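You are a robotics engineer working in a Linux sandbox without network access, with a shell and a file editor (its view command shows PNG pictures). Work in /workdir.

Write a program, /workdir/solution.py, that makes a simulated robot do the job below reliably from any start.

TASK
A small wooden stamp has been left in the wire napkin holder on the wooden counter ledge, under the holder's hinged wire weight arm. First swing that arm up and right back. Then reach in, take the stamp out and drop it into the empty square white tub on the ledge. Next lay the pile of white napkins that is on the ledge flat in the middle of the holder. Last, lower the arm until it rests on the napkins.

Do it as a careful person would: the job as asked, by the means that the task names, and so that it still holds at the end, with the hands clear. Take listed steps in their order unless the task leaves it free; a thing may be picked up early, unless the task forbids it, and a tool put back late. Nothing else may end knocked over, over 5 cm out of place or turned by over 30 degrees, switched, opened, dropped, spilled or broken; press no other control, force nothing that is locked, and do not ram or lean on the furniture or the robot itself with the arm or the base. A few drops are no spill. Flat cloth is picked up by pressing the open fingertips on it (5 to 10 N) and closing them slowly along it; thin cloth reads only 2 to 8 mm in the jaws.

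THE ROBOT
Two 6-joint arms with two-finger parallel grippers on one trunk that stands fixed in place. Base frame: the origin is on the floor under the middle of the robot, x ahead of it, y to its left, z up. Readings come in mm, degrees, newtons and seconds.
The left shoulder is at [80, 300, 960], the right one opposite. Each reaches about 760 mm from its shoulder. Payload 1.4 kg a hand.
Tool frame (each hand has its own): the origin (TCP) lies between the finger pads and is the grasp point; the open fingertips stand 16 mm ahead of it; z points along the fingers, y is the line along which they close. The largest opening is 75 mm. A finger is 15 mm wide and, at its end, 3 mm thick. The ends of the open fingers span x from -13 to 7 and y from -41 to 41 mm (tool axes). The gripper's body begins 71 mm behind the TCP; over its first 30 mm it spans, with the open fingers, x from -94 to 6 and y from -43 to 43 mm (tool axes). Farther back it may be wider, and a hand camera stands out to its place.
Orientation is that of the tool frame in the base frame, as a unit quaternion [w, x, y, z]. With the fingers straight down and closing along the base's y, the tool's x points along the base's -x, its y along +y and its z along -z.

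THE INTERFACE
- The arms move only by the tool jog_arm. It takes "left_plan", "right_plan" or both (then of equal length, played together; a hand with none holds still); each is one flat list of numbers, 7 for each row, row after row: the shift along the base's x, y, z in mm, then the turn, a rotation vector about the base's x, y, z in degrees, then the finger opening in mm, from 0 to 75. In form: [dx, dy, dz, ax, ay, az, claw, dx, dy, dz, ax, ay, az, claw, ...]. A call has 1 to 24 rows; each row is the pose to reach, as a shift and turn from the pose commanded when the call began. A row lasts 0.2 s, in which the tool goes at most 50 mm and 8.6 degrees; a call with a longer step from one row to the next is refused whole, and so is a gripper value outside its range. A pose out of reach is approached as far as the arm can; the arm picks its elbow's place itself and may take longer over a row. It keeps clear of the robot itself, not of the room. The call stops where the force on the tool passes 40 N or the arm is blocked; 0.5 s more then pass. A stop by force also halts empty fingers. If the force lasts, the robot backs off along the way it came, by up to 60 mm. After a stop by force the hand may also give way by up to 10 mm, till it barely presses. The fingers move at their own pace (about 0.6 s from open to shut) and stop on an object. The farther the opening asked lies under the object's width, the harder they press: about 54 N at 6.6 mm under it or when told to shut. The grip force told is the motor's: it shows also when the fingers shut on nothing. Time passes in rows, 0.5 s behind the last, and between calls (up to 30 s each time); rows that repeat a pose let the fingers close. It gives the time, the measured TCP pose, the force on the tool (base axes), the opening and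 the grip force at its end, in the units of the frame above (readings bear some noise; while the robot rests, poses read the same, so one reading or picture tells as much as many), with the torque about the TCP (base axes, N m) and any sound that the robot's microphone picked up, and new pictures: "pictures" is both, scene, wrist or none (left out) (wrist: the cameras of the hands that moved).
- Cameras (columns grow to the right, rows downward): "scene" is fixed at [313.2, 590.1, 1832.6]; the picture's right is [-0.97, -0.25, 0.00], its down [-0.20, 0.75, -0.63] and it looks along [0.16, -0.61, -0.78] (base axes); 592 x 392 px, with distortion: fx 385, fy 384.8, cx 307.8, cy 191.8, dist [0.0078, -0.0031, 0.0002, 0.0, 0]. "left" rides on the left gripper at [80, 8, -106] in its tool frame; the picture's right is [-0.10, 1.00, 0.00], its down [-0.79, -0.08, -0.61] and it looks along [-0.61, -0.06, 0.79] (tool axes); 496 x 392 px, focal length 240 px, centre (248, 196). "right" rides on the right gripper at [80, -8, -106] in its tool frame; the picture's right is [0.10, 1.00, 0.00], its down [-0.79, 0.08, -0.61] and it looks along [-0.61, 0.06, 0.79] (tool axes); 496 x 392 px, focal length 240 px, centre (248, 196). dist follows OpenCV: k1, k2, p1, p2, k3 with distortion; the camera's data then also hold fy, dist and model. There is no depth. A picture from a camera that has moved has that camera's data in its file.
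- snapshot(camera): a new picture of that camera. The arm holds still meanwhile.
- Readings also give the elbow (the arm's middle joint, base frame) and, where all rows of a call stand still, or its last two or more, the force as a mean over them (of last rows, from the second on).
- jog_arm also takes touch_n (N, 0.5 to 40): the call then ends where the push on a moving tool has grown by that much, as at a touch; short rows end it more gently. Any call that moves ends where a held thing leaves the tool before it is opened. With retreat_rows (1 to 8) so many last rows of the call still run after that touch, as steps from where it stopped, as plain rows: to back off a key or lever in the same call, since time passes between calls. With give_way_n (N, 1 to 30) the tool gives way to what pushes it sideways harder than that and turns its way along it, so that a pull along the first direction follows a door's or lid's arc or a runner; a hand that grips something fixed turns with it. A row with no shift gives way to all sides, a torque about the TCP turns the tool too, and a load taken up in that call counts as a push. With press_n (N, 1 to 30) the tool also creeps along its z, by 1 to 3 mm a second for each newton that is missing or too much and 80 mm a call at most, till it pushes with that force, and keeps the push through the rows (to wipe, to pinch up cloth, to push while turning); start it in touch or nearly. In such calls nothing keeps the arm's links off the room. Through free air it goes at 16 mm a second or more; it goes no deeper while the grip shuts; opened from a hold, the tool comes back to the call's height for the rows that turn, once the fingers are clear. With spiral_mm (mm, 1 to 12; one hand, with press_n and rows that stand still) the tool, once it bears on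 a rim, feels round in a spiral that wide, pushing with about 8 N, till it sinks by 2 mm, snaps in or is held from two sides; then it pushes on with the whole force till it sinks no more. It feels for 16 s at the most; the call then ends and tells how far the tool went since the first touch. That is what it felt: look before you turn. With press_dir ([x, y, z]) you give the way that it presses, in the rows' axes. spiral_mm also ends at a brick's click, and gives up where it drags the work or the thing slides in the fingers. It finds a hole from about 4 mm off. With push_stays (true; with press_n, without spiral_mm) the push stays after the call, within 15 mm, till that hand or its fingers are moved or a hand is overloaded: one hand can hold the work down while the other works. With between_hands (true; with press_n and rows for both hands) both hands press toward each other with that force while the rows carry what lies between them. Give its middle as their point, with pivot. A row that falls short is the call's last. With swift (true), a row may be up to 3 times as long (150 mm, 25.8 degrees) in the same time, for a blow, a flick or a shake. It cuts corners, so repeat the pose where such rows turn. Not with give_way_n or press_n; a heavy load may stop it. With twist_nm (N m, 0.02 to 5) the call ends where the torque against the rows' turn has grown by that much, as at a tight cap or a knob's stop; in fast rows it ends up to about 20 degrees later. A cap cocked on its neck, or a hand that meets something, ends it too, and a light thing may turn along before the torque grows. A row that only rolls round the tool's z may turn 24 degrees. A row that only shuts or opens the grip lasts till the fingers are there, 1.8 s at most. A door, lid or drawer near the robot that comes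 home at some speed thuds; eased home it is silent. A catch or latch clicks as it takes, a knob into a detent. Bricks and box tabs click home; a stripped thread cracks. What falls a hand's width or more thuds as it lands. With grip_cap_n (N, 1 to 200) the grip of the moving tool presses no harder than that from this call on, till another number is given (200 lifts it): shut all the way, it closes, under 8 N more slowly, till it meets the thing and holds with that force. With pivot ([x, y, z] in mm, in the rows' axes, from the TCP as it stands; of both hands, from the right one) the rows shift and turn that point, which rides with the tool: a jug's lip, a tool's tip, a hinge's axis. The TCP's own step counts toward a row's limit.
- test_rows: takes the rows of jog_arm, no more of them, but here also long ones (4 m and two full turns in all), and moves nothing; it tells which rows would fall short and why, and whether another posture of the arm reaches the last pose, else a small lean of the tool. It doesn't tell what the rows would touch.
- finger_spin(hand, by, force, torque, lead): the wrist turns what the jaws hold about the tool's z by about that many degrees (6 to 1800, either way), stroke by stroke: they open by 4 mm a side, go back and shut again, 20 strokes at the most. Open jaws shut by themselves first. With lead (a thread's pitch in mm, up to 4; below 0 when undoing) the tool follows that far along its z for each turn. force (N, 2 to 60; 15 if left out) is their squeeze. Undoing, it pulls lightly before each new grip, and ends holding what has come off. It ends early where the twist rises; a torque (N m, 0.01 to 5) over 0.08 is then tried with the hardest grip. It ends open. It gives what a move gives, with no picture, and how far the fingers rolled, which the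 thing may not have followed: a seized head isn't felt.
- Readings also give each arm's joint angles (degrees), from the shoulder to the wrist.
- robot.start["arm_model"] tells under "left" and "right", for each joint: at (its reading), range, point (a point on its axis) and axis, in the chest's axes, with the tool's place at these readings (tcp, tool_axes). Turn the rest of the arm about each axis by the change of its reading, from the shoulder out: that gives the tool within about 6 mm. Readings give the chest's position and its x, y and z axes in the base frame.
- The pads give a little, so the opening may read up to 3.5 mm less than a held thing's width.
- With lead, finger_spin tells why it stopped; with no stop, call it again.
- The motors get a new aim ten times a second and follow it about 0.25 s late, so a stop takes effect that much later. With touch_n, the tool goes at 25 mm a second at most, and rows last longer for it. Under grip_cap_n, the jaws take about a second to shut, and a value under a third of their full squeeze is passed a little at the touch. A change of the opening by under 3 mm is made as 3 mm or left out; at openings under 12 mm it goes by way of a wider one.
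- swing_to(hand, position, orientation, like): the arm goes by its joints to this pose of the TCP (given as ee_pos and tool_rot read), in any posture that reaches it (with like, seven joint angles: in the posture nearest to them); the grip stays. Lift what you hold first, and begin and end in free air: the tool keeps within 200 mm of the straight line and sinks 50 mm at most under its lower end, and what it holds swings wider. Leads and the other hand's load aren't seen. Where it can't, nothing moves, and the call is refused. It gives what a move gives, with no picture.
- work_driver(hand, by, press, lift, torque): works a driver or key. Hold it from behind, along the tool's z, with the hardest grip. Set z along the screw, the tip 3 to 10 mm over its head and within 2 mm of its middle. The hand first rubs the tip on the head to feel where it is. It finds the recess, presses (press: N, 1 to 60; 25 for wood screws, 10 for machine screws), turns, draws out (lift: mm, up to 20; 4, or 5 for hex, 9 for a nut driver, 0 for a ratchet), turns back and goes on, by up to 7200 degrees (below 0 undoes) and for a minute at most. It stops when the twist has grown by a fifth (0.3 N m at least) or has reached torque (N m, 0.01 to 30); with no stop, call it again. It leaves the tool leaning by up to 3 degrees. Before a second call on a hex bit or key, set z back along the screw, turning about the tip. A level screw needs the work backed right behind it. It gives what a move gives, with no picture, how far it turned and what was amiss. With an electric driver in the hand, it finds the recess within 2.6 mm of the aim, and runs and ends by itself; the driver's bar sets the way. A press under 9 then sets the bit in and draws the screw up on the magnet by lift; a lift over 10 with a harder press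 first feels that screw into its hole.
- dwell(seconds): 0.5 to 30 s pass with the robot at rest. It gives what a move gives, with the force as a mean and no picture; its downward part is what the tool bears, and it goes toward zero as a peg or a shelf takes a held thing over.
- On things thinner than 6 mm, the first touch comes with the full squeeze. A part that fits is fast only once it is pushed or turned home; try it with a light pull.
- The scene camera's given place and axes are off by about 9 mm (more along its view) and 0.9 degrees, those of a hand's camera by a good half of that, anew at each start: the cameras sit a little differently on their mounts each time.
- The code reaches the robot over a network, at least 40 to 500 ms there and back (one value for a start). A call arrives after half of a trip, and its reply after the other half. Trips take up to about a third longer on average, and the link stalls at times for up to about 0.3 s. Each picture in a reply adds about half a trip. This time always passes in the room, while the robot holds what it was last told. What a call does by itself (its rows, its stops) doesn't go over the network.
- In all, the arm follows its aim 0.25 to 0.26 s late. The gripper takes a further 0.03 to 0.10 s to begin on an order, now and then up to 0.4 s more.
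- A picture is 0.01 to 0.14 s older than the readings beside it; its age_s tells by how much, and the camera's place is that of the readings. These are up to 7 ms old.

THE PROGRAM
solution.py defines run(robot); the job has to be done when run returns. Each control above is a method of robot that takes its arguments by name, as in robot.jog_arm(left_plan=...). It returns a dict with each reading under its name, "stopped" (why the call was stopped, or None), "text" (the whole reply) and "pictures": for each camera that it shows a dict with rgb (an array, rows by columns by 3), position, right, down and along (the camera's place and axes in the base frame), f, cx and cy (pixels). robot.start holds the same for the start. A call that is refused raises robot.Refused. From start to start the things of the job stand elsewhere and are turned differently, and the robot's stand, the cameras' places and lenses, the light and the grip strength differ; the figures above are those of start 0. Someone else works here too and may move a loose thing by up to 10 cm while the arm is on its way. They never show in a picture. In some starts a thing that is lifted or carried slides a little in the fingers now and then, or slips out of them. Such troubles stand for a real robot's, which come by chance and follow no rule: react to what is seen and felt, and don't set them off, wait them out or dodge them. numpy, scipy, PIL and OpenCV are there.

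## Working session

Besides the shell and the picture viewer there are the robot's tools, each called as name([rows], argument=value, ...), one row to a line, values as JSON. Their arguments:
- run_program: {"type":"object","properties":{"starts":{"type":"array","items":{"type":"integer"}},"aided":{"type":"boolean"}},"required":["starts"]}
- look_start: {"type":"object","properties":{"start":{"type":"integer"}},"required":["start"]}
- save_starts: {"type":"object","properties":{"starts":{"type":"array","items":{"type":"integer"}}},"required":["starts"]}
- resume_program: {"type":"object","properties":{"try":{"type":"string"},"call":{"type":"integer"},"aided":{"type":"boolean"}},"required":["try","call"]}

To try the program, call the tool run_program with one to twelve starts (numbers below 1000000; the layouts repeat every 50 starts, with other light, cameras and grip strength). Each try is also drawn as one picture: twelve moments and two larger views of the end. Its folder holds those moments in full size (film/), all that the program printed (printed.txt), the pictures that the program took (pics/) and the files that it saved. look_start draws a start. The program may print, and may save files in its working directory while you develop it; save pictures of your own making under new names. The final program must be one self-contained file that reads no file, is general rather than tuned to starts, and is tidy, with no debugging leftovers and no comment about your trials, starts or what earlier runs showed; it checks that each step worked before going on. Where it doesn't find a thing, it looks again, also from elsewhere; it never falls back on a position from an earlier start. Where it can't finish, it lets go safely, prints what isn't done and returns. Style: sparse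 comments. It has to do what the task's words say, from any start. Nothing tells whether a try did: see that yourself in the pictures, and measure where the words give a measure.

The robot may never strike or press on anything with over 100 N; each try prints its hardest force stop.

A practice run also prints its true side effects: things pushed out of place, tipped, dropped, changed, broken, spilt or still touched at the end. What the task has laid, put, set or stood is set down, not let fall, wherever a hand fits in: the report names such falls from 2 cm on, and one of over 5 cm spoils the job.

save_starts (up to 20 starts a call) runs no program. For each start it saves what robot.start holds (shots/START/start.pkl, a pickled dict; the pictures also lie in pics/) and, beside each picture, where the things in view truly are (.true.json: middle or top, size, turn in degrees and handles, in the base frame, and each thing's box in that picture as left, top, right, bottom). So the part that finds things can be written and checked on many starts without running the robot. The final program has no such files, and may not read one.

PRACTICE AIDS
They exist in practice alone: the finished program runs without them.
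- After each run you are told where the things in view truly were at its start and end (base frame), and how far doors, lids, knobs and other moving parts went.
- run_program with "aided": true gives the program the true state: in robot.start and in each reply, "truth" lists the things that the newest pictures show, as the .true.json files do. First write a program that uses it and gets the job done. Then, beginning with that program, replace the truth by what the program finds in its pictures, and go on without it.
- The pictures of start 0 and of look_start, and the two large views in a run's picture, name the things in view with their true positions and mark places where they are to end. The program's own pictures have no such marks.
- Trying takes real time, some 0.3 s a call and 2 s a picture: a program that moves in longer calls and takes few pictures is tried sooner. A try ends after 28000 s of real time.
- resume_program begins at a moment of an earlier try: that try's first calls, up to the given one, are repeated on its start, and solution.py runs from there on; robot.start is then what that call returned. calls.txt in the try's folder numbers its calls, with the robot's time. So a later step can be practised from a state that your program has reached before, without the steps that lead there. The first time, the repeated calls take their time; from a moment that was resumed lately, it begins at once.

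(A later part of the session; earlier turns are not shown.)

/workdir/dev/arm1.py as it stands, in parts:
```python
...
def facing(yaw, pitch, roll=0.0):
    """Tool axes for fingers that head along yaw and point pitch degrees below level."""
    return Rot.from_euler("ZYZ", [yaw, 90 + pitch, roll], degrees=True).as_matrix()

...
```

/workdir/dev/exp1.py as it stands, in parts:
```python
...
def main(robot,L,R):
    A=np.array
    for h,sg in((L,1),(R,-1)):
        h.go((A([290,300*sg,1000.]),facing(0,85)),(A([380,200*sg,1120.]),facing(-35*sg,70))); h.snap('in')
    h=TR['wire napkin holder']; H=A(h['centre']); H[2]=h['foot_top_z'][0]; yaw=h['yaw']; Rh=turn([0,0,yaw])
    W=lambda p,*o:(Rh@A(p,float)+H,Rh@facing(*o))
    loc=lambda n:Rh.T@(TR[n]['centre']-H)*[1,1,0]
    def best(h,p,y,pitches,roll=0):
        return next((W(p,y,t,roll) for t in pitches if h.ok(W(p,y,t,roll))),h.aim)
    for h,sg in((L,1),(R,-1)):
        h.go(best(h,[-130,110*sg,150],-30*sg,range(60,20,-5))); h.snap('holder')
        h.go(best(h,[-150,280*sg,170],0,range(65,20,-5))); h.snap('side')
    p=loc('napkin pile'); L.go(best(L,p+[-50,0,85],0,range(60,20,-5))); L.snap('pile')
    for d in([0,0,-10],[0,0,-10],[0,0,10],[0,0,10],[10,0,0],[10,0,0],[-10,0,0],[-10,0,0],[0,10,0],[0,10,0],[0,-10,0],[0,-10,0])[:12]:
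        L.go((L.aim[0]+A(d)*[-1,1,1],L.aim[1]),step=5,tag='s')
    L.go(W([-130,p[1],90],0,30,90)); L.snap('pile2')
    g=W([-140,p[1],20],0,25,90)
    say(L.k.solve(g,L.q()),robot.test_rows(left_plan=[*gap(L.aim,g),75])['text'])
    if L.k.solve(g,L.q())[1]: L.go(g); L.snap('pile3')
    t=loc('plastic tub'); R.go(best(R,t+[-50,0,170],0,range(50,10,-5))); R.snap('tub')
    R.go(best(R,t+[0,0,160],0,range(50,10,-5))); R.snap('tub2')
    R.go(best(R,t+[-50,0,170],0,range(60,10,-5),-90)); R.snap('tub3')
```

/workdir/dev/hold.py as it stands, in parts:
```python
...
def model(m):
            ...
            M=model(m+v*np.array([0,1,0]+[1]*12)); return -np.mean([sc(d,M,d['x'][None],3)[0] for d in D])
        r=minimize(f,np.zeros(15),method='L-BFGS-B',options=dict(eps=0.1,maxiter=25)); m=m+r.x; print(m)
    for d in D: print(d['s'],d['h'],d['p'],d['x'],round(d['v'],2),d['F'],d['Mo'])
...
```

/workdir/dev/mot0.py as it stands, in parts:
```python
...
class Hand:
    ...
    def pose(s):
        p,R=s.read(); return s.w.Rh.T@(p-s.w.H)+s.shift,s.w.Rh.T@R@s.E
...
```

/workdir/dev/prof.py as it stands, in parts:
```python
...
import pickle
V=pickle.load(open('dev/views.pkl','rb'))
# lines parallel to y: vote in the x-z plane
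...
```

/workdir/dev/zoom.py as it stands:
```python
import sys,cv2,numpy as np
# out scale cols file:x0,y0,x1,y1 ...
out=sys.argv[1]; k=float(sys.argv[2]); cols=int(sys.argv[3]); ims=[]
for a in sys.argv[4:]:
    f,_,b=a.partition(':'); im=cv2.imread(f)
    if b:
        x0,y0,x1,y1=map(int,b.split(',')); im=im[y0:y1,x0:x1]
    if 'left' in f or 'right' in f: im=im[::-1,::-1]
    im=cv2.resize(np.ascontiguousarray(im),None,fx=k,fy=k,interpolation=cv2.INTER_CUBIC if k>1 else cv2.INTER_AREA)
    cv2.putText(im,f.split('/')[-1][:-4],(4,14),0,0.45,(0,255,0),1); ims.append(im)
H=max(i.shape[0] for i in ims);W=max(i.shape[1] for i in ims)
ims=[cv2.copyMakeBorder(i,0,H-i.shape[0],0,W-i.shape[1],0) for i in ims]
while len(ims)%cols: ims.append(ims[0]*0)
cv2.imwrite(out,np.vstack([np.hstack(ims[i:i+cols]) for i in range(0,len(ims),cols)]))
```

View /workdir/pics/a.png

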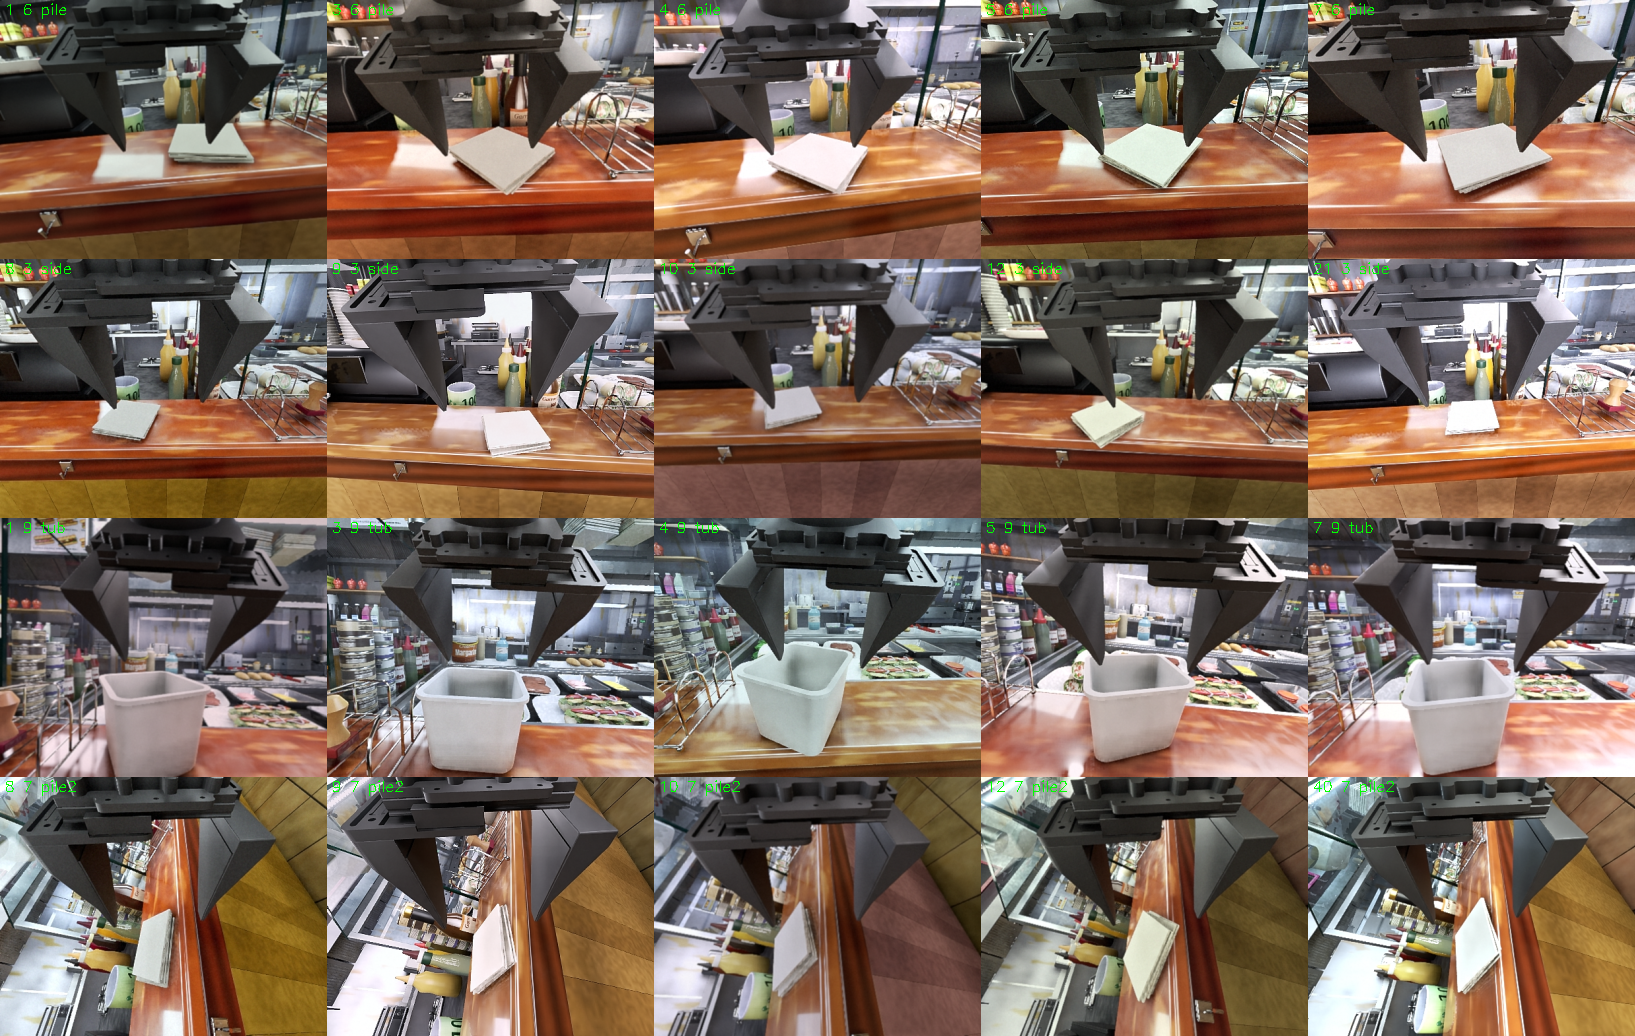

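```bash
cd /workdir && cat > dev/p1.py <<'E'
import cv2
import numpy as np
from scipy.spatial.transform import Rotation

BLURS = (4.0, 2.2, 1.2, 0.7)


def turn(rotvec):
    return Rotation.from_rotvec(np.array(rotvec, float), degrees=True).as_matrix()


def yawed(degrees):
    return turn(np.multiply.outer(degrees, [0, 0, 1]))


def facing(yaw, pitch, roll=0.0):
    """Tool axes for fingers that head along yaw and point pitch degrees below level."""
    return Rotation.from_euler("ZYZ", [yaw, 90 + pitch, roll], degrees=True).as_matrix()


def apply(axes, vector):
    return (axes @ np.asarray(vector, float)[..., None])[..., 0]


def chain(a, b):
    """Pose b, given in the frame of pose a. A pose is (place, axes), or arrays of them."""
    return a[0] + apply(a[1], b[0]), a[1] @ b[1]


def inverse(pose):
    back = np.swapaxes(pose[1], -1, -2)
    return -apply(back, pose[0]), back


def gap(a, b):
    """Shift and turn that lead from pose a to pose b."""
    return np.r_[b[0] - a[0], Rotation.from_matrix(b[1] @ a[1].T).as_rotvec(degrees=True)]


def moved(pose, change):
    return pose[0] + change[..., :3], turn(change[..., 3:6]) @ pose[1]


def strokes(points, step, *extra):
    """Samples of a polyline as rows of place, direction and the extra values."""
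    points = np.asarray(points, float)
    rows = []
    for a, b in zip(points, points[1:]):
        length = np.linalg.norm(b - a)
        count = max(1, round(length / step))
        rows += [[*(a + (b - a) * (i + 0.5) / count), *((b - a) / length), *extra] for i in range(count)]
    return np.array(rows)


def solid(foot, top, step):
    """Samples round the top and the sides of a convex body, each with its face's normal."""
    rows = []
    for face in [top] + [[foot[i - 1], foot[i], top[i], top[i - 1]] for i in range(len(top))]:
        normal = np.cross(face[1] - face[0], face[2] - face[1])
        rows.append(strokes([*face, face[0]], step, *normal / np.linalg.norm(normal)))
    return np.vstack(rows)


def oblong(half_x, half_y, z, radius=0.0):
    """Corners of a level rectangle, anticlockwise, rounded if a radius is given."""
    corners = []
    for i, (x, y) in enumerate([(1, 1), (-1, 1), (-1, -1), (1, -1)]):
        for angle in np.radians(90 * i + np.array([0, 45, 90] if radius else [0])):
            corners.append([x * (half_x - radius) + radius * np.cos(angle), y * (half_y - radius) + radius * np.sin(angle), z])
    return np.array(corners)


def wire_sides(wires, eye):
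    """The two outlines that round wires show to an eye."""
    across = np.cross(wires[:, 3:6], wires[:, :3] - eye)
    across *= wires[:, 6:] / np.linalg.norm(across, axis=1)[:, None]
    return np.vstack([np.c_[wires[:, :3] + side * across, wires[:, 3:6]] for side in (1, -1)])


def search(score, spread, seeds=None, levels=(1, 2, 3), keep=12, brood=96):
    """Best parameters and their score, by an evolution strategy from many seeds, coarse to fine."""
    rng = np.random.default_rng(0)
    dims = len(spread)
    if seeds is None:
        seeds = rng.normal(size=(4000, dims)) * spread
    values = np.concatenate([score(part, levels[0]) for part in np.array_split(seeds, len(seeds) // 200 + 1)])
    means = seeds[np.argsort(-values)[:keep]]
    covs = np.tile(np.diag((0.35 * np.array(spread)) ** 2), (len(means), 1, 1))
    for i, level in enumerate([*np.repeat(levels, 6), *[levels[-1]] * 3 * dims]):
        steps = rng.normal(size=(len(means), brood, dims)) @ np.swapaxes(np.linalg.cholesky(covs), 1, 2)
        values = np.array([score(mean + step, level) for mean, step in zip(means, steps)])
        best = np.take_along_axis(steps, np.argsort(-values)[:, :brood // 8, None], 1)
        means = means + best.mean(1)
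        covs = 0.4 * covs + 0.75 * np.swapaxes(best, 1, 2) @ best / best.shape[1]
        order = np.argsort(-values.max(1))[:max(2, int(len(means) * (0.88 if i > 3 else 1)))]
        means, covs = means[order], covs[order]
    values = score(means, levels[-1])
    return means[values.argmax()], float(values.max())


def gradients(image):
    image = cv2.GaussianBlur(image, (0, 0), 0.6)
    return cv2.Scharr(image, cv2.CV_32F, 1, 0) / 32, cv2.Scharr(image, cv2.CV_32F, 0, 1) / 32


class Picture:
    """Scores models against a picture; an eye is the camera's pose in the model's frame."""

    def __init__(self, data):
        self.f, self.cx, self.cy = (float(data[key]) for key in ("f", "cx", "cy"))
        self.rgb = data["rgb"].astype(np.float32)
        self.clear = np.ones(self.rgb.shape[:2], np.uint8)
        self.maps = {}

    def hide(self, corners, eye):
        u, v = self.project(corners, eye)
        hull = cv2.convexHull(np.c_[u[0], v[0]].astype(np.int32))
        cv2.fillConvexPoly(self.clear, hull, 0)
        cv2.polylines(self.clear, [hull], True, 0, 8)

    def feature(self, name):
        red, green, blue = np.moveaxis(self.rgb, 2, 0)
        low, high = self.rgb.min(2), self.rgb.max(2)
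        if name == "edge":
            gx, gy = gradients(self.rgb)
            xx, yy, xy = (gx * gx).mean(2), (gy * gy).mean(2), (gx * gy).mean(2)
            size = np.sqrt(xx + yy) + 1e-3
            return np.dstack([yy - xx, -2 * xy]) / (size * (size + 6))[..., None]
        if name in ("paler", "lighter"):
            slope = np.dstack(gradients(200 * (low + 5) / (high + 10) if name == "paler" else 100 * np.log(high + 20)))
            return slope / (np.linalg.norm(slope, axis=2)[..., None] + 6)
        if name == "white":
            return np.clip((low / (high + 15) - 0.55) / 0.2, -1, 1)
        return np.clip(((red + 2 * blue) / (3 * green + 20) - 1.15) / 0.35, -1, 1)

    def lookup(self, name, level, u, v):
        if name not in self.maps:
            image = self.feature(name)
            image[self.clear == 0] = 0
            self.maps[name] = [cv2.GaussianBlur(image, (0, 0), blur) for blur in BLURS]
        return cv2.remap(self.maps[name][level], u - 0.5, v - 0.5, cv2.INTER_LINEAR)

    def project(self, model, eye):
        """Pixels of the model's points and, where it has them, their directions."""
        back = np.swapaxes(eye[1].reshape(-1, 3, 3), 1, 2).astype(np.float32)
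        columns = model.T.astype(np.float32)
        point = back @ columns[:3] - back @ eye[0].reshape(-1, 3, 1).astype(np.float32)
        depth = np.maximum(point[:, 2], 5)
        x, y = point[:, 0] / depth, point[:, 1] / depth
        pixels = self.f * x + self.cx, self.f * y + self.cy
        if len(columns) == 3:
            return pixels
        way = back @ columns[3:6]
        du, dv = way[:, 0] - x * way[:, 2], way[:, 1] - y * way[:, 2]
        size = np.sqrt(du * du + dv * dv + 1e-3)
        if len(columns) == 9:
            shown = eye[0].reshape(-1, 3) @ columns[6:] > (columns[:3] * columns[6:]).sum(0)
            du, dv = du * shown, dv * shown
        return *pixels, du / size, dv / size

    def edges(self, model, eye, level):
        u, v, du, dv = self.project(model, eye)
        field = self.lookup("edge", level, u, v)
        return (field[..., 0] * (du * du - dv * dv) + field[..., 1] * 2 * du * dv).mean(1)

    def borders(self, name, model, eye, level):
        """How well the picture grows paler, or lighter, to the left of the model's lines."""
        u, v, du, dv = self.project(model, eye)
        field = self.lookup(name, level, u, v)
        return (field[..., 0] * dv - field[..., 1] * du).mean(1)

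    def colour(self, name, points, eye, level):
        return self.lookup(name, level, *self.project(points, eye)).mean(1)


def holder_wires():
    frame = oblong(75.5, 101, 12)
    wires = [strokes([*frame, frame[0]], 9, 1.5)]
    wires += [strokes([(-71, y, 12.2), (60, y, 12.2)], 11, 1.0) for y in 23.15 * np.arange(-3.5, 4)]
    wires.append(strokes([(75.5, y, z) for y, z in [(-30, 15), (-30, 68), (-23, 75.5), (23, 75.5), (30, 68), (30, 15)]], 11, 0.9))
    bow = [(26.3 * np.cos(a), 0, 62.2 + 26.3 * np.sin(a)) for a in np.linspace(0, np.pi, 9)]
    hoop = np.array([(26.3, 0, 15), *bow, (-26.3, 0, 15)])
    return np.vstack(wires + [strokes(hoop + [x, y, 0], 8, 1.2) for x in (-37.6, 37.6) for y in (-101, 101)])


HOLDER = holder_wires()
FINGER = np.array([[-41, 38.7, -26.2], [-6.5, 37.5, 14.3], [3.9, 37.5, 14.6], [6.2, 40.0, 13.6],
                   [4.8, 45.3, -10.4], [4.9, 61.2, -48.8], [9.6, 58.6, -61.4]])
HAND_ERROR = np.array([7.0, 7, 7, 3, 3, 3])


def hand_picture(data, mount, width):
    picture = Picture(data)
    finger = np.vstack([FINGER, [[-70, 40, -62], [-70, 62, -62]]]) - [0, 37.5 - width / 2, 0]
    body = np.array([[x, y, z] for x in (9, -90) for y in (-62, 62) for z in (-60, -90)])
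    for part in (finger, finger * [1, -1, 1], body):
        picture.hide(part, mount)
    return picture
E
cat > dev/off.py <<'E'
import sys,pickle,glob,json,time
sys.path.insert(0,'/workdir/dev')
from p1 import *
np.set_printoptions(suppress=True,precision=1,linewidth=200)
def true_frame(s):
    T={x['name']:x for x in json.load(open(f'/workdir/shots/{s%50}/pics/000_scene.true.json'))['things']}
    h=T['wire napkin holder']; H=np.array(h['centre']); H[2]=h['foot_top_z'][0]
    if 'tip tin' not in T: return H,yawed(h['yaw'])
    v=np.array(T['tip tin']['centre'])-H
    return H,yawed(np.degrees(np.arctan2(v[1],v[0])-np.arctan2(405,137.2)))
def load(pattern,tags):
    D=[]
    for f in sorted(glob.glob(f'/workdir/runs/{pattern}/log.pkl')):
        s=int(f.split('start')[1].split('/')[0]); W=true_frame(s)
        for i,e in enumerate(pickle.load(open(f,'rb'))[0]):
            if e['tag'] not in tags: continue
            mt=e['mt'] if np.ndim(e['mt'][0])==1 else e['mt'][::-1]
            e.update(s=s,i=i,W=W,mt=mt,pose=chain(inverse(W),e['read']),P=hand_picture(e['pic'],mt,e['width'])); D.append(e)
    return D
def thing(e,n):
    t=e['truth'][n]; return chain(inverse(e['W']),(np.array([*t['centre'][:2],t['foot_top_z'][0]]),yawed(t['yaw'])))
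def draw(e,items,txt='',k=2):
    im=cv2.resize(e['pic']['rgb'][:,:,::-1],None,fx=k,fy=k,interpolation=cv2.INTER_CUBIC)
    for M,eye in items:
        r=e['P'].project(M,eye)
        for j in range(len(M)):
            if (len(r)==2 or abs(r[2][0,j])+abs(r[3][0,j])>0) and abs(r[0][0,j])+abs(r[1][0,j])<5000: cv2.circle(im,(int(r[0][0,j]*k),int(r[1][0,j]*k)),1,(0,255,0),-1)
    im=np.ascontiguousarray(im[::-1,::-1]); cv2.putText(im,f"{e['s']} {e['i']} {txt}",(8,im.shape[0]-10),0,0.8,(0,255,255),2); return im
def sheet(ims,cols,scale,out='/workdir/pics/a.png',top=0):
    ims=[i[top:] for i in ims]
    while len(ims)%cols: ims.append(ims[0]*0)
    cv2.imwrite(out,cv2.resize(np.vstack([np.hstack(ims[i:i+cols]) for i in range(0,len(ims),cols)]),None,fx=scale,fy=scale,interpolation=cv2.INTER_AREA))
E
cat > dev/c1.py <<'E'
from off import *
D=load('010_*',('in','holder','side')); t=time.time()
for e in D:
    M=wire_sides(HOLDER,chain(e['pose'],e['mt'])[0])
    e['x'],e['v']=search(lambda x,l:e['P'].edges(M,chain(moved(e['pose'],x),e['mt']),l)-0.0002*((x/HAND_ERROR)**2).sum(1),HAND_ERROR)
    e['eye']=chain(moved(e['pose'],e['x']),e['mt'])
print((time.time()-t)/len(D))
for s in (1,2,3,4):
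    for h in('left','right'): print(s,h,*[f"{e['tag']} {e['x']} {e['v']:.2f}" for e in D if e['s']==s and e['cam']==h])
pickle.dump({(e['s'],e['i']):(e['eye'],e['v']) for e in D},open('dev/eyes.pkl','wb'))
xs=np.arange(-100,110,1.);zs=np.arange(20,-130,-1.); X,Z=np.meshgrid(xs,zs); sh=np.c_[X.ravel(),0*X.ravel(),Z.ravel()]
line=strokes([(0,250,0),(0,-250,0)],12); acc=np.zeros((3,len(sh)))
G=[e for e in D if e['v']>0.22]
for e in G:
    eye=(e['eye'][0]-sh,np.tile(e['eye'][1],(len(sh),1,1)))
    acc+=[e['P'].edges(line,eye,3),e['P'].borders('paler',line,eye,3),e['P'].borders('lighter',line,eye,3)]
acc=acc.reshape(3,*X.shape)/len(G); ims=[]
from scipy.ndimage import maximum_filter
for a,n in zip(acc,('edge','paler','lighter')):
    for sg in(1,-1):
        b=a*sg; pk=np.argwhere((b==maximum_filter(b,15))&(b>0.15)); pk=sorted(pk,key=lambda p:-b[tuple(p)])[:5]
        print(n,sg,[(int(xs[j]),int(zs[i]),round(float(b[i,j]),2)) for i,j in pk])
    ims.append(cv2.applyColorMap(np.clip(128+a*300,0,255).astype('u1'),cv2.COLORMAP_JET))
cv2.imwrite('pics/a.png',cv2.resize(np.hstack(ims),None,fx=2.4,fy=2.4))
E
python dev/c1.py
```

```text
0.16193989250395033
1 left in [-12.1   0.5  -8.9   4.   -8.5  -1.9] 0.20 holder [-9.3 -1.3  2.   4.2 -6.2 -1.4] 0.28 side [-4.6  7.9  4.   3.9 -1.4 -2.1] 0.22
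1 right in [ -9.7 -43.8 -23.1 -16.8 -13.6 -19.6] 0.15 holder [-9.5 -2.4 -1.5 -2.4 -0.2 -0.9] 0.24 side [-14.9  -6.9   7.8  -1.3   1.   -0.4] 0.19
2 left in [-15.5   0.  -11.6   0.5  -5.5   3.1] 0.15 holder [-7.7 -0.5  3.2  0.8 -1.4  2.1] 0.26 side [-5.6  3.4  4.7  0.5 -0.7  1.7] 0.20
2 right in [-7.4 -3.5 -5.7 -4.2  1.6  1.3] 0.14 holder [-1.  -9.5 -6.5 -4.   3.4  2.1] 0.24 side [-8.9 -3.2 -4.2 -1.5  4.   1.8] 0.22
3 left in [-11.    4.2  -3.3   0.8  -2.6   0.7] 0.16 holder [-13.3   0.3  -1.7   1.8  -4.    0.9] 0.28 side [-5.6  6.4  3.2  0.4 -0.1 -0.3] 0.24
3 right in [-11.1  -0.7   2.3  -1.2  -3.5  -0.4] 0.15 holder [-6.5  2.  10.4 -1.9 -1.2 -0.2] 0.28 side [-9.8 -0.5  6.2 -2.1 -3.   0.4] 0.22
4 left in [-14.3  -2.2 -11.6   0.2  -7.1  -4.5] 0.23 holder [-8.1  3.3  5.3  0.9 -3.8 -5.1] 0.31 side [-9.   6.1  8.8  1.5 -2.1 -5.6] 0.34
4 right in [-2.3 -4.7  2.2 -2.7  5.9 -3.1] 0.15 holder [ -5.7 -10.1  -9.6  -1.4   5.2  -2.8] 0.27 side [-7.8 -3.  -7.7  0.4  4.  -2.4] 0.24
edge 1 [(-78, -33, 0.54), (39, -125, 0.52), (-55, -24, 0.52), (-47, -32, 0.52), (10, -93, 0.51)]
edge -1 []
paler 1 [(-77, -14, 0.45), (-78, -35, 0.39), (99, -12, 0.26), (78, 0, 0.26), (41, -129, 0.16)]
paler -1 [(-79, -27, 0.37), (-83, -82, 0.31), (-74, 1, 0.25), (-36, -21, 0.16)]
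lighter 1 [(-78, -33, 0.47), (-80, -10, 0.23)]
lighter -1 [(-79, -88, 0.24), (-73, 0, 0.17)]
```

View /workdir/pics/a.png

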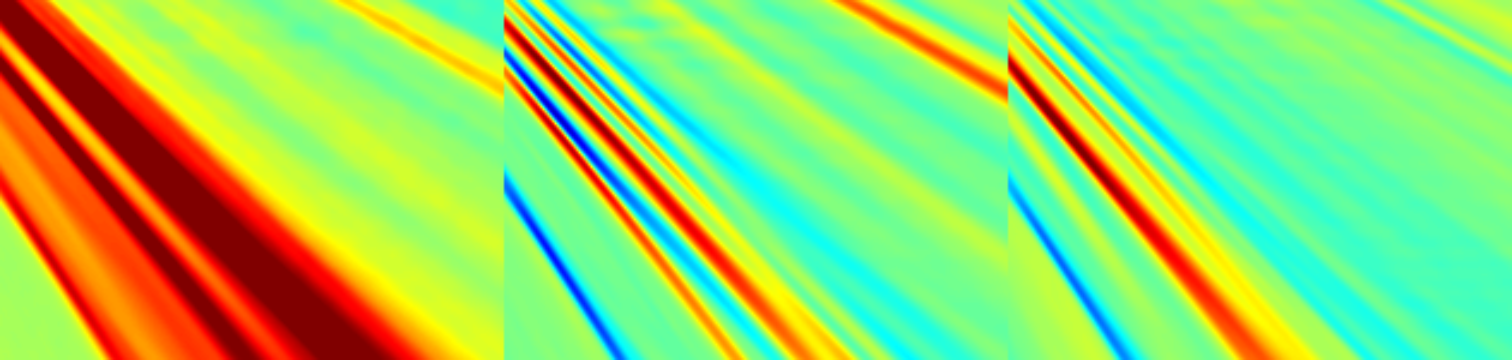

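```bash
cd /workdir && cat > dev/c2.py <<'E'
from off import *
from scipy.optimize import minimize
DP=[e for e in load('010_*',('side','pile','pile2','pile3')) if e['cam']=='left']
DT=[e for e in load('010_*',('side','tub','tub2','tub3')) if e['cam']=='right' and not(e['tag']=='tub3' and e['s'] in(4,))]
def pile(m): return solid(oblong(m[0]+m[3],m[1]+m[3],m[4]),oblong(m[0],m[1],m[2]),6)
def tub(m): return solid(oblong(m[3],m[4],m[7],m[6]),oblong(m[0],m[1],m[2],m[5]),9)
def rim(m):
    o=oblong(m[0]-m[8],m[1]-m[8],m[2],m[5]-m[8]/2); return strokes([*o,o[0]],8)
mp=np.array([50,52.5,16,0,0.]); mt=np.array([55,60,100,45,50,12,12,1,6.])
def ledge(e,eye,l):
    y=e['pose'][0][1]; ln=lambda x,z:L0+[x,y,z,0,0,0]; P=e['P']
    return (P.borders('paler',ln(80,0),eye,l)+P.borders('paler',ln(-80,-10),eye,l)+P.borders('lighter',ln(-80,-30),eye,l))/3
L0=strokes([(0,200,0),(0,-200,0)],12)
def sp(e,M,eye,l): return e['P'].edges(M,eye,l)+2*e['P'].borders('paler',M,eye,l)
def st(e,M,eye,l): return e['P'].edges(M[1],eye,l)*.3+e['P'].edges(M[0],eye,l)+2*e['P'].borders('paler',M[0],eye,l)
ims=[]
for D,name,m,mk,sc in((DP,'napkin pile',mp,pile,sp),(DT,'plastic tub',mt,lambda m:(tub(m),rim(m)),st)):
  for it in range(2):
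    M=mk(m)
    for e in D:
        e['T']=inverse(thing(e,name))
        def f(x,l):
            eye=chain(moved(e['pose'],x),e['mt']); return sc(e,M,chain(e['T'],eye),l)+.7*ledge(e,eye,l)-0.001*((x/HAND_ERROR)**2).sum(1)
        e['x'],e['v']=search(f,HAND_ERROR,keep=8); e['eye']=chain(moved(e['pose'],e['x']),e['mt'])
    def g(v):
        M=mk(m+v); return -np.mean([sc(e,M,chain(e['T'],e['eye']),2)[0] for e in D])
    m=m+minimize(g,0*m,method='L-BFGS-B',options=dict(eps=0.1,maxiter=25)).x; print(name,m,np.mean([e['v'] for e in D]))
  M=mk(m); ims+=[draw(e,[(a,chain(e['T'],e['eye'])) for a in (M if type(M)==tuple else [M])]+[(L0+[x,e['pose'][0][1],z,0,0,0],e['eye']) for x,z in((80,0),(-80,-10),(-80,-30))]) for e in D[12:16]]
  for e in D[:12]: print(e['s'],e['tag'],e['x'],round(e['v'],2))
sheet(ims,3,.55)
xs=np.arange(-100,110,1.);zs=np.arange(20,-130,-1.); X,Z=np.meshgrid(xs,zs); sh=np.c_[X.ravel(),0*X.ravel(),Z.ravel()]
for G in(DP,DT):
  acc=np.zeros((2,len(sh)))
  for e in G:
    eye=(e['eye'][0]-sh,np.tile(e['eye'][1],(len(sh),1,1))); line=L0+[0,e['pose'][0][1],0,0,0,0]
    acc+=[e['P'].borders('paler',line,eye,3),e['P'].borders('lighter',line,eye,3)]
  acc=acc.reshape(2,*X.shape)/len(G)
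  from scipy.ndimage import maximum_filter
  for a,n in zip(acc,('paler','lighter')):
    for sg in(1,-1):
        b=a*sg; pk=np.argwhere((b==maximum_filter(b,15))&(b>0.1)); pk=sorted(pk,key=lambda p:-b[tuple(p)])[:5]
        print(n,sg,[(int(xs[j]),int(zs[i]),round(float(b[i,j]),2)) for i,j in pk])
E
time python dev/c2.py
```

```text
napkin pile [50.  52.5 16.   0.   0. ] 0.8841929531125375
napkin pile [50.  52.5 16.   0.   0. ] 0.8841929531125375
1 side [-1.7 -4.4  3.2  4.2 -1.  -1.4] 0.97
1 pile [-0.9 -7.7  0.3  3.1 -1.7 -2.5] 0.92
1 pile2 [-7.3 -6.8  9.8  3.3 -1.4  0.4] 0.98
1 pile3 [-14.7   9.8  12.1   1.8  -0.9  -1.4] 0.73
10 side [ -2.1   9.9 -10.3   0.6   4.1  -0.7] 0.86
10 pile [-4.5  5.7 -4.6 -0.3  5.8 -0.7] 0.83
10 pile2 [  4.1   3.  -14.3   1.6   4.9   0.4] 0.89
10 pile3 [-22.3 -18.7   0.5   0.5  -5.9  -3.3] 0.69
12 side [-2.  10.6 -0.7 -4.1  1.1 -0.3] 1.04
12 pile [ 2.   3.4 -6.5 -5.1 -0.1 -1.5] 0.95
12 pile2 [  6.2   5.1 -14.2  -6.   -0.5  -3.1] 0.99
12 pile3 [-5.3  9.7 -4.1 -4.5  1.2 -2.3] 0.74
plastic tub [ 55.  60. 100.  45.  50.  12.  12.   1.   6.] 0.527278491354378
plastic tub [ 55.  60. 100.  45.  50.  12.  12.   1.   6.] 0.5272435512926266
1 side [-5.8  2.9  2.1 -2.6  1.4 -2.5] 0.64
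1 tub [ 9.1 -4.2 -6.7 -0.3  2.1  1. ] 0.49
1 tub2 [ 6.9 -0.4 -7.2 -1.   2.1 -0. ] 0.43
1 tub3 [  5.8   4.6 -10.6  -3.5   2.1  -1.2] 0.52
10 side [-1.2  6.7 -0.3  0.8  1.  -1.7] 0.68
10 tub [ 7.6 -0.3 -3.3  0.6  3.   0.2] 0.44
10 tub2 [ 8.8  1.3 -6.8  1.9  1.5  0.1] 0.37
10 tub3 [ 3.6  3.3 -8.1 -0.2  2.6 -1.2] 0.54
12 side [-1.8  6.5 -1.6 -1.3 -1.  -2.4] 0.77
12 tub [ 3.4 -1.5  2.1 -0.5  1.3 -0.3] 0.48
12 tub2 [ 5.1  2.6 -1.5 -0.4  1.2 -0.5] 0.38
12 tub3 [ 3.4  1.2  0.5 -1.7  0.9 -1.5] 0.5
paler 1 [(-80, -10, 0.54), (-75, -38, 0.47), (-42, -54, 0.28), (-10, -70, 0.19), (81, 0, 0.16)]
paler -1 [(-79, -28, 0.5), (-77, -7, 0.23), (-86, -75, 0.19), (-64, -106, 0.18), (-59, -11, 0.17)]
lighter 1 [(-80, -30, 0.53), (-79, -10, 0.31), (-51, -42, 0.18), (-10, -95, 0.17), (10, -113, 0.15)]
lighter -1 [(-83, -32, 0.2), (-76, -40, 0.2), (83, -2, 0.2), (62, 8, 0.18), (-93, -66, 0.15)]
paler 1 [(-79, -11, 0.28), (79, 0, 0.24), (-79, -33, 0.23), (-81, 3, 0.22), (-48, -43, 0.2)]
paler -1 [(-68, -39, 0.21), (-84, -21, 0.19), (-74, -10, 0.18), (-79, -86, 0.16), (-96, -8, 0.16)]
lighter 1 [(-80, -30, 0.26), (-91, -17, 0.18), (-84, -5, 0.17), (-48, -65, 0.15), (-18, -98, 0.12)]
lighter -1 [(-57, -93, 0.11), (-76, 3, 0.11), (-66, -7, 0.1)]
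real	0m58.394s
user	0m55.876s
sys	0m3.303s
```

View /workdir/pics/a.png

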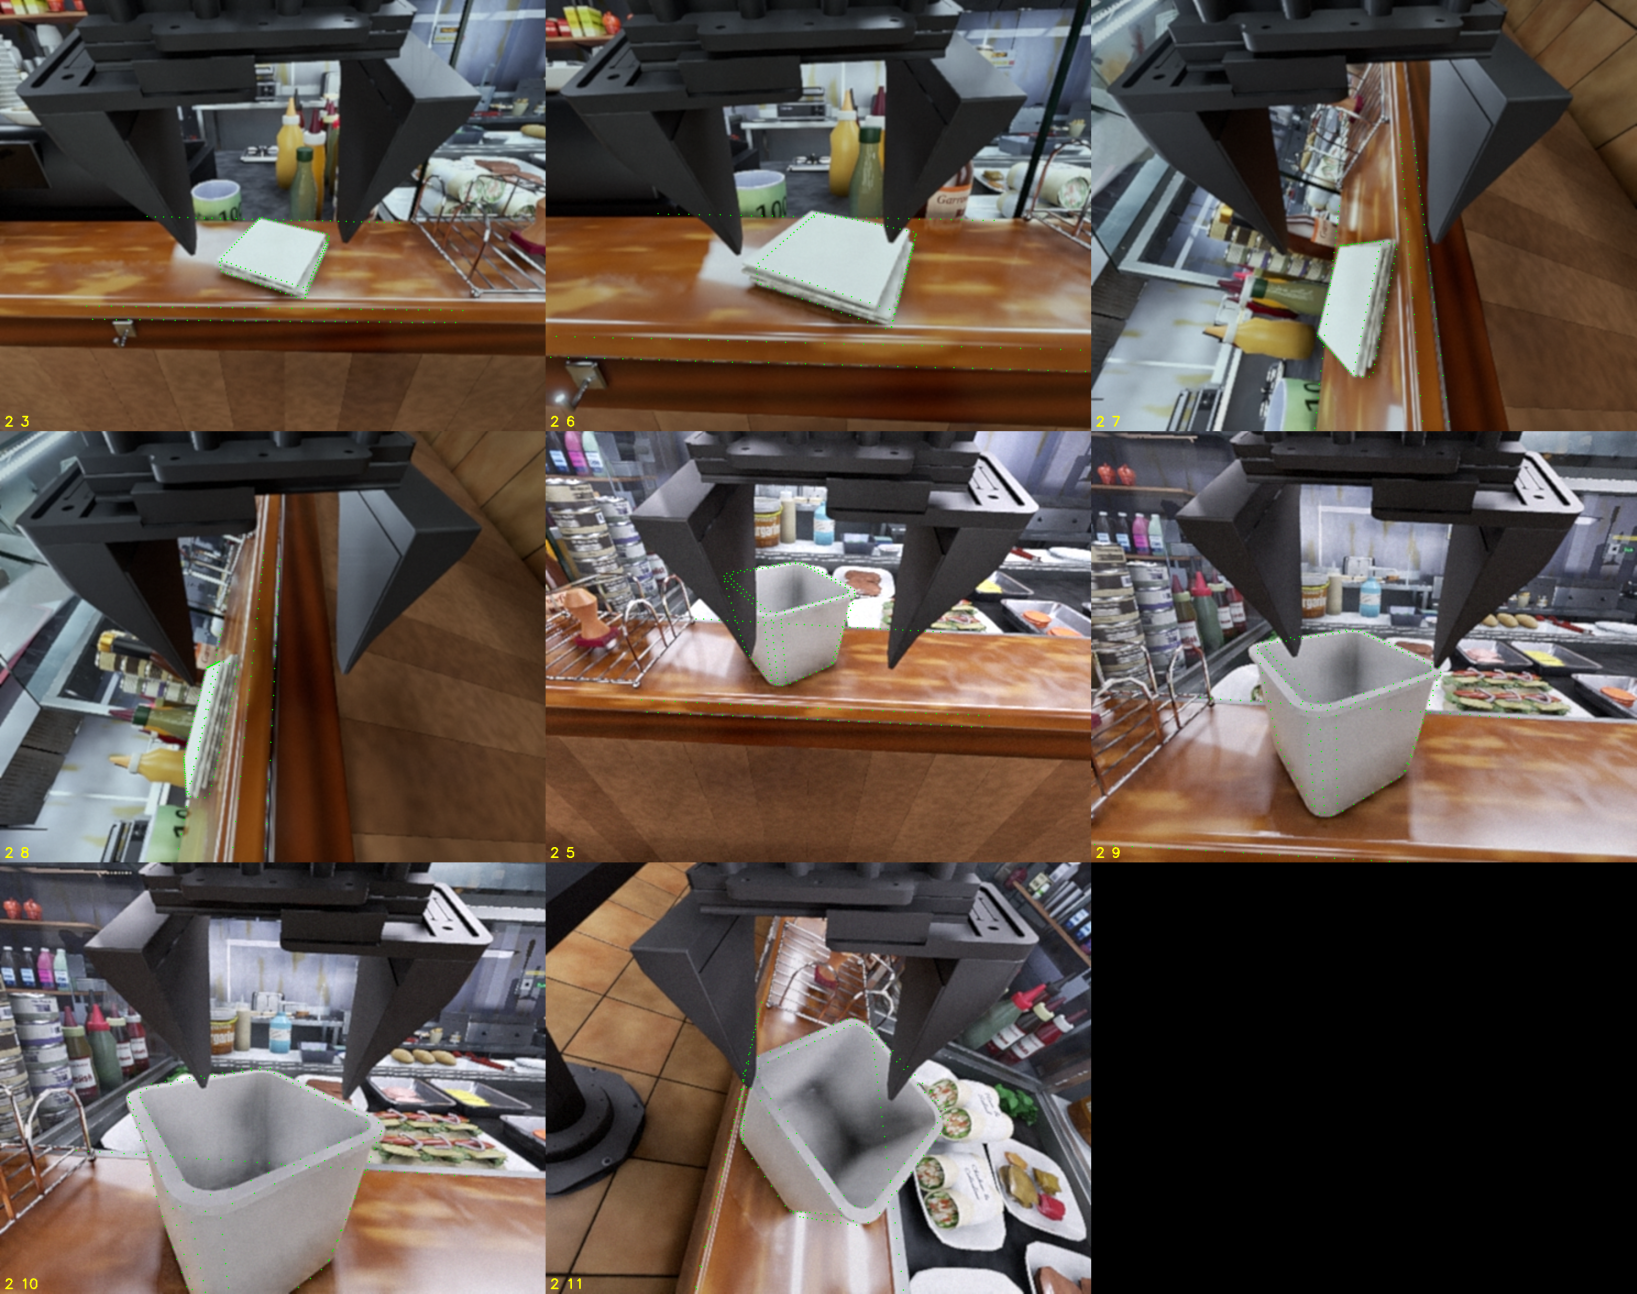

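```bash
cd /workdir && cat > dev/c3.py <<'E'
from off import *
DT=[e for e in load('010_*',('side','tub','tub2','tub3')) if e['cam']=='right' and not(e['tag']=='tub3' and e['s'] in(4,))]
L0=strokes([(0,200,0),(0,-200,0)],12)
def ledge(e,eye,l):
    y=e['pose'][0][1]; ln=lambda x,z:L0+[x,y,z,0,0,0]; P=e['P']
    return (P.borders('paler',ln(80,0),eye,l)+P.borders('paler',ln(-80,-10),eye,l)+P.borders('lighter',ln(-80,-30),eye,l))/3
def loop(o): return np.vstack([strokes([o[i-1],o[i]],np.linalg.norm(o[i]-o[i-1])/(8 if i%3==0 else 1)) for i in range(12)])
def mk(m):
    return solid(oblong(m[0],m[0]+5,m[1],m[2]),oblong(m[3],m[3]+5,100,m[4]),14),loop(oblong(m[5],m[5]+5,m[6],m[7])),loop(oblong(m[8],m[8]+5,100,m[9]))
m=np.array([44,1,12,52,12,55,98,14,49,9.])
def st(e,M,eye,l): return np.array([e['P'].edges(M[0],eye,l),2*e['P'].borders('paler',M[0],eye,l),.4*e['P'].edges(M[1],eye,l),-.6*e['P'].borders('lighter',M[2],eye,l)])
for it in range(3):
    M=mk(m)
    for e in DT:
        e['T']=inverse(thing(e,'plastic tub'))
        def f(x,l):
            eye=chain(moved(e['pose'],x),e['mt']); return st(e,M,chain(e['T'],eye),l).sum(0)+.7*ledge(e,eye,l)-0.001*((x/HAND_ERROR)**2).sum(1)
        e['x'],e['v']=search(f,HAND_ERROR,keep=5); e['eye']=chain(e['T'],chain(moved(e['pose'],e['x']),e['mt']))
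    def g(m):
        M=mk(m); return np.mean([st(e,M,e['eye'],2)[:,0] for e in DT],0)
    for j in range(len(m)):
        m=max([m+d*np.eye(len(m))[j] for d in(-2,-1,-.5,0,.5,1,2)],key=lambda m:g(m).sum())
    print(m,g(m)*100)
for e in DT[:12]: print(e['s'],e['tag'],e['x'],round(e['v'],2))
E
time python dev/c3.py
```

```text
[ 44.   1.  10.  54.  10.  55. 100.  14.  49.  10.] [ 9.5  7.2 15.  14.9]
[ 44.    1.   10.   55.   12.   55.  100.   14.5  49.   11. ] [11.1  8.4 16.5 15.3]
[ 44.    1.   10.   55.   12.   55.5 100.   16.5  49.   11.5] [11.3  8.4 16.7 15.5]
1 side [-3.  -2.4 -0.2 -1.1  1.4 -0.9] 0.82
1 tub [ 9.  -3.2 -6.8 -0.4  1.5  0.4] 0.76
1 tub2 [ 4.5 -1.3 -6.1 -0.8  1.5  0.2] 0.65
1 tub3 [ 3.8  4.4 -8.6 -2.7  1.5 -0.8] 0.8
10 side [-2.8  4.1  1.4  1.7  1.  -0.9] 0.84
10 tub [ 3.2 -0.5 -1.5  2.1  1.8  0.5] 0.6
10 tub2 [ 8.7  1.8 -6.5  1.6  0.8 -0.7] 0.59
10 tub3 [ 4.4  2.7 -9.1  0.   2.5 -0.4] 0.75
12 side [-2.6  9.2  0.1 -1.9 -0.8 -2.9] 1.01
12 tub [ 1.6 -1.   2.4 -0.1  0.4 -1.3] 0.81
12 tub2 [ 6.3  2.9 -3.  -0.1  0.2 -1.2] 0.71
12 tub3 [ 3.8  0.5  0.8 -1.1  1.  -1.6] 0.76
real	0m28.321s
user	0m27.764s
sys	0m0.736s
```

```bash
cd /workdir && cat > dev/c4.py <<'E'
from off import *
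V=pickle.load(open('dev/views.pkl','rb'))
# rectify onto a vertical plane through the stamp that faces the camera, and onto the arm's plane
S=np.array([-2.4,-10.2,0]); ims=[];acc=0;arm=0
V=sorted(V,key=lambda v:v[2][2]/np.linalg.norm((v[2]-S)[:2]))
for rgb,A,p in V:
    P=Picture(dict(rgb=rgb,f=239.6,cx=248,cy=196)); n=np.cross([0,0,1],p-S); n/=np.linalg.norm(n)
    a,z=np.meshgrid(np.arange(-30,30,.25),np.arange(100,0,-.25)); u,v=P.project((S+a[...,None]*n+z[...,None]*[0,0,1]).reshape(-1,3),(p,A))
    im=cv2.remap(rgb[:,:,::-1],u.reshape(a.shape)-.5,v.reshape(a.shape)-.5,cv2.INTER_CUBIC); im[::40,::4]=(0,255,0); im[::4,::40]=(0,255,0); cv2.putText(im,str(p.round().astype(int)),(2,14),0,.5,(0,255,255)); ims.append(im)
    y,r=np.meshgrid(np.arange(40,-40,-1/3),np.arange(-5,128.2,1/3)); e=np.radians(7.4)
    u,v=P.project(np.c_[75.5-r.ravel()*np.cos(e),y.ravel(),75.3+r.ravel()*np.sin(e)],(p,A))
    arm=arm+cv2.remap(rgb[:,:,::-1].astype('f4'),u.reshape(y.shape)-.5,v.reshape(y.shape)-.5,cv2.INTER_CUBIC)*(p[2]>170)
arm=(arm/arm.max()*255).astype('u1'); arm[15::30,::6]=(0,255,0); arm[::6,::30]=(0,255,0)
cv2.imwrite('pics/a.png',np.hstack(ims[:10:2]+[arm]))
E
python dev/c4.py; python dev/zoom.py pics/b.png 1.1 3 $(ls runs/009_start0/pics/*.png | tail -18 | sed -n '1p;3p;5p;8p;9p;18p')
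```

```text
(no output)
```

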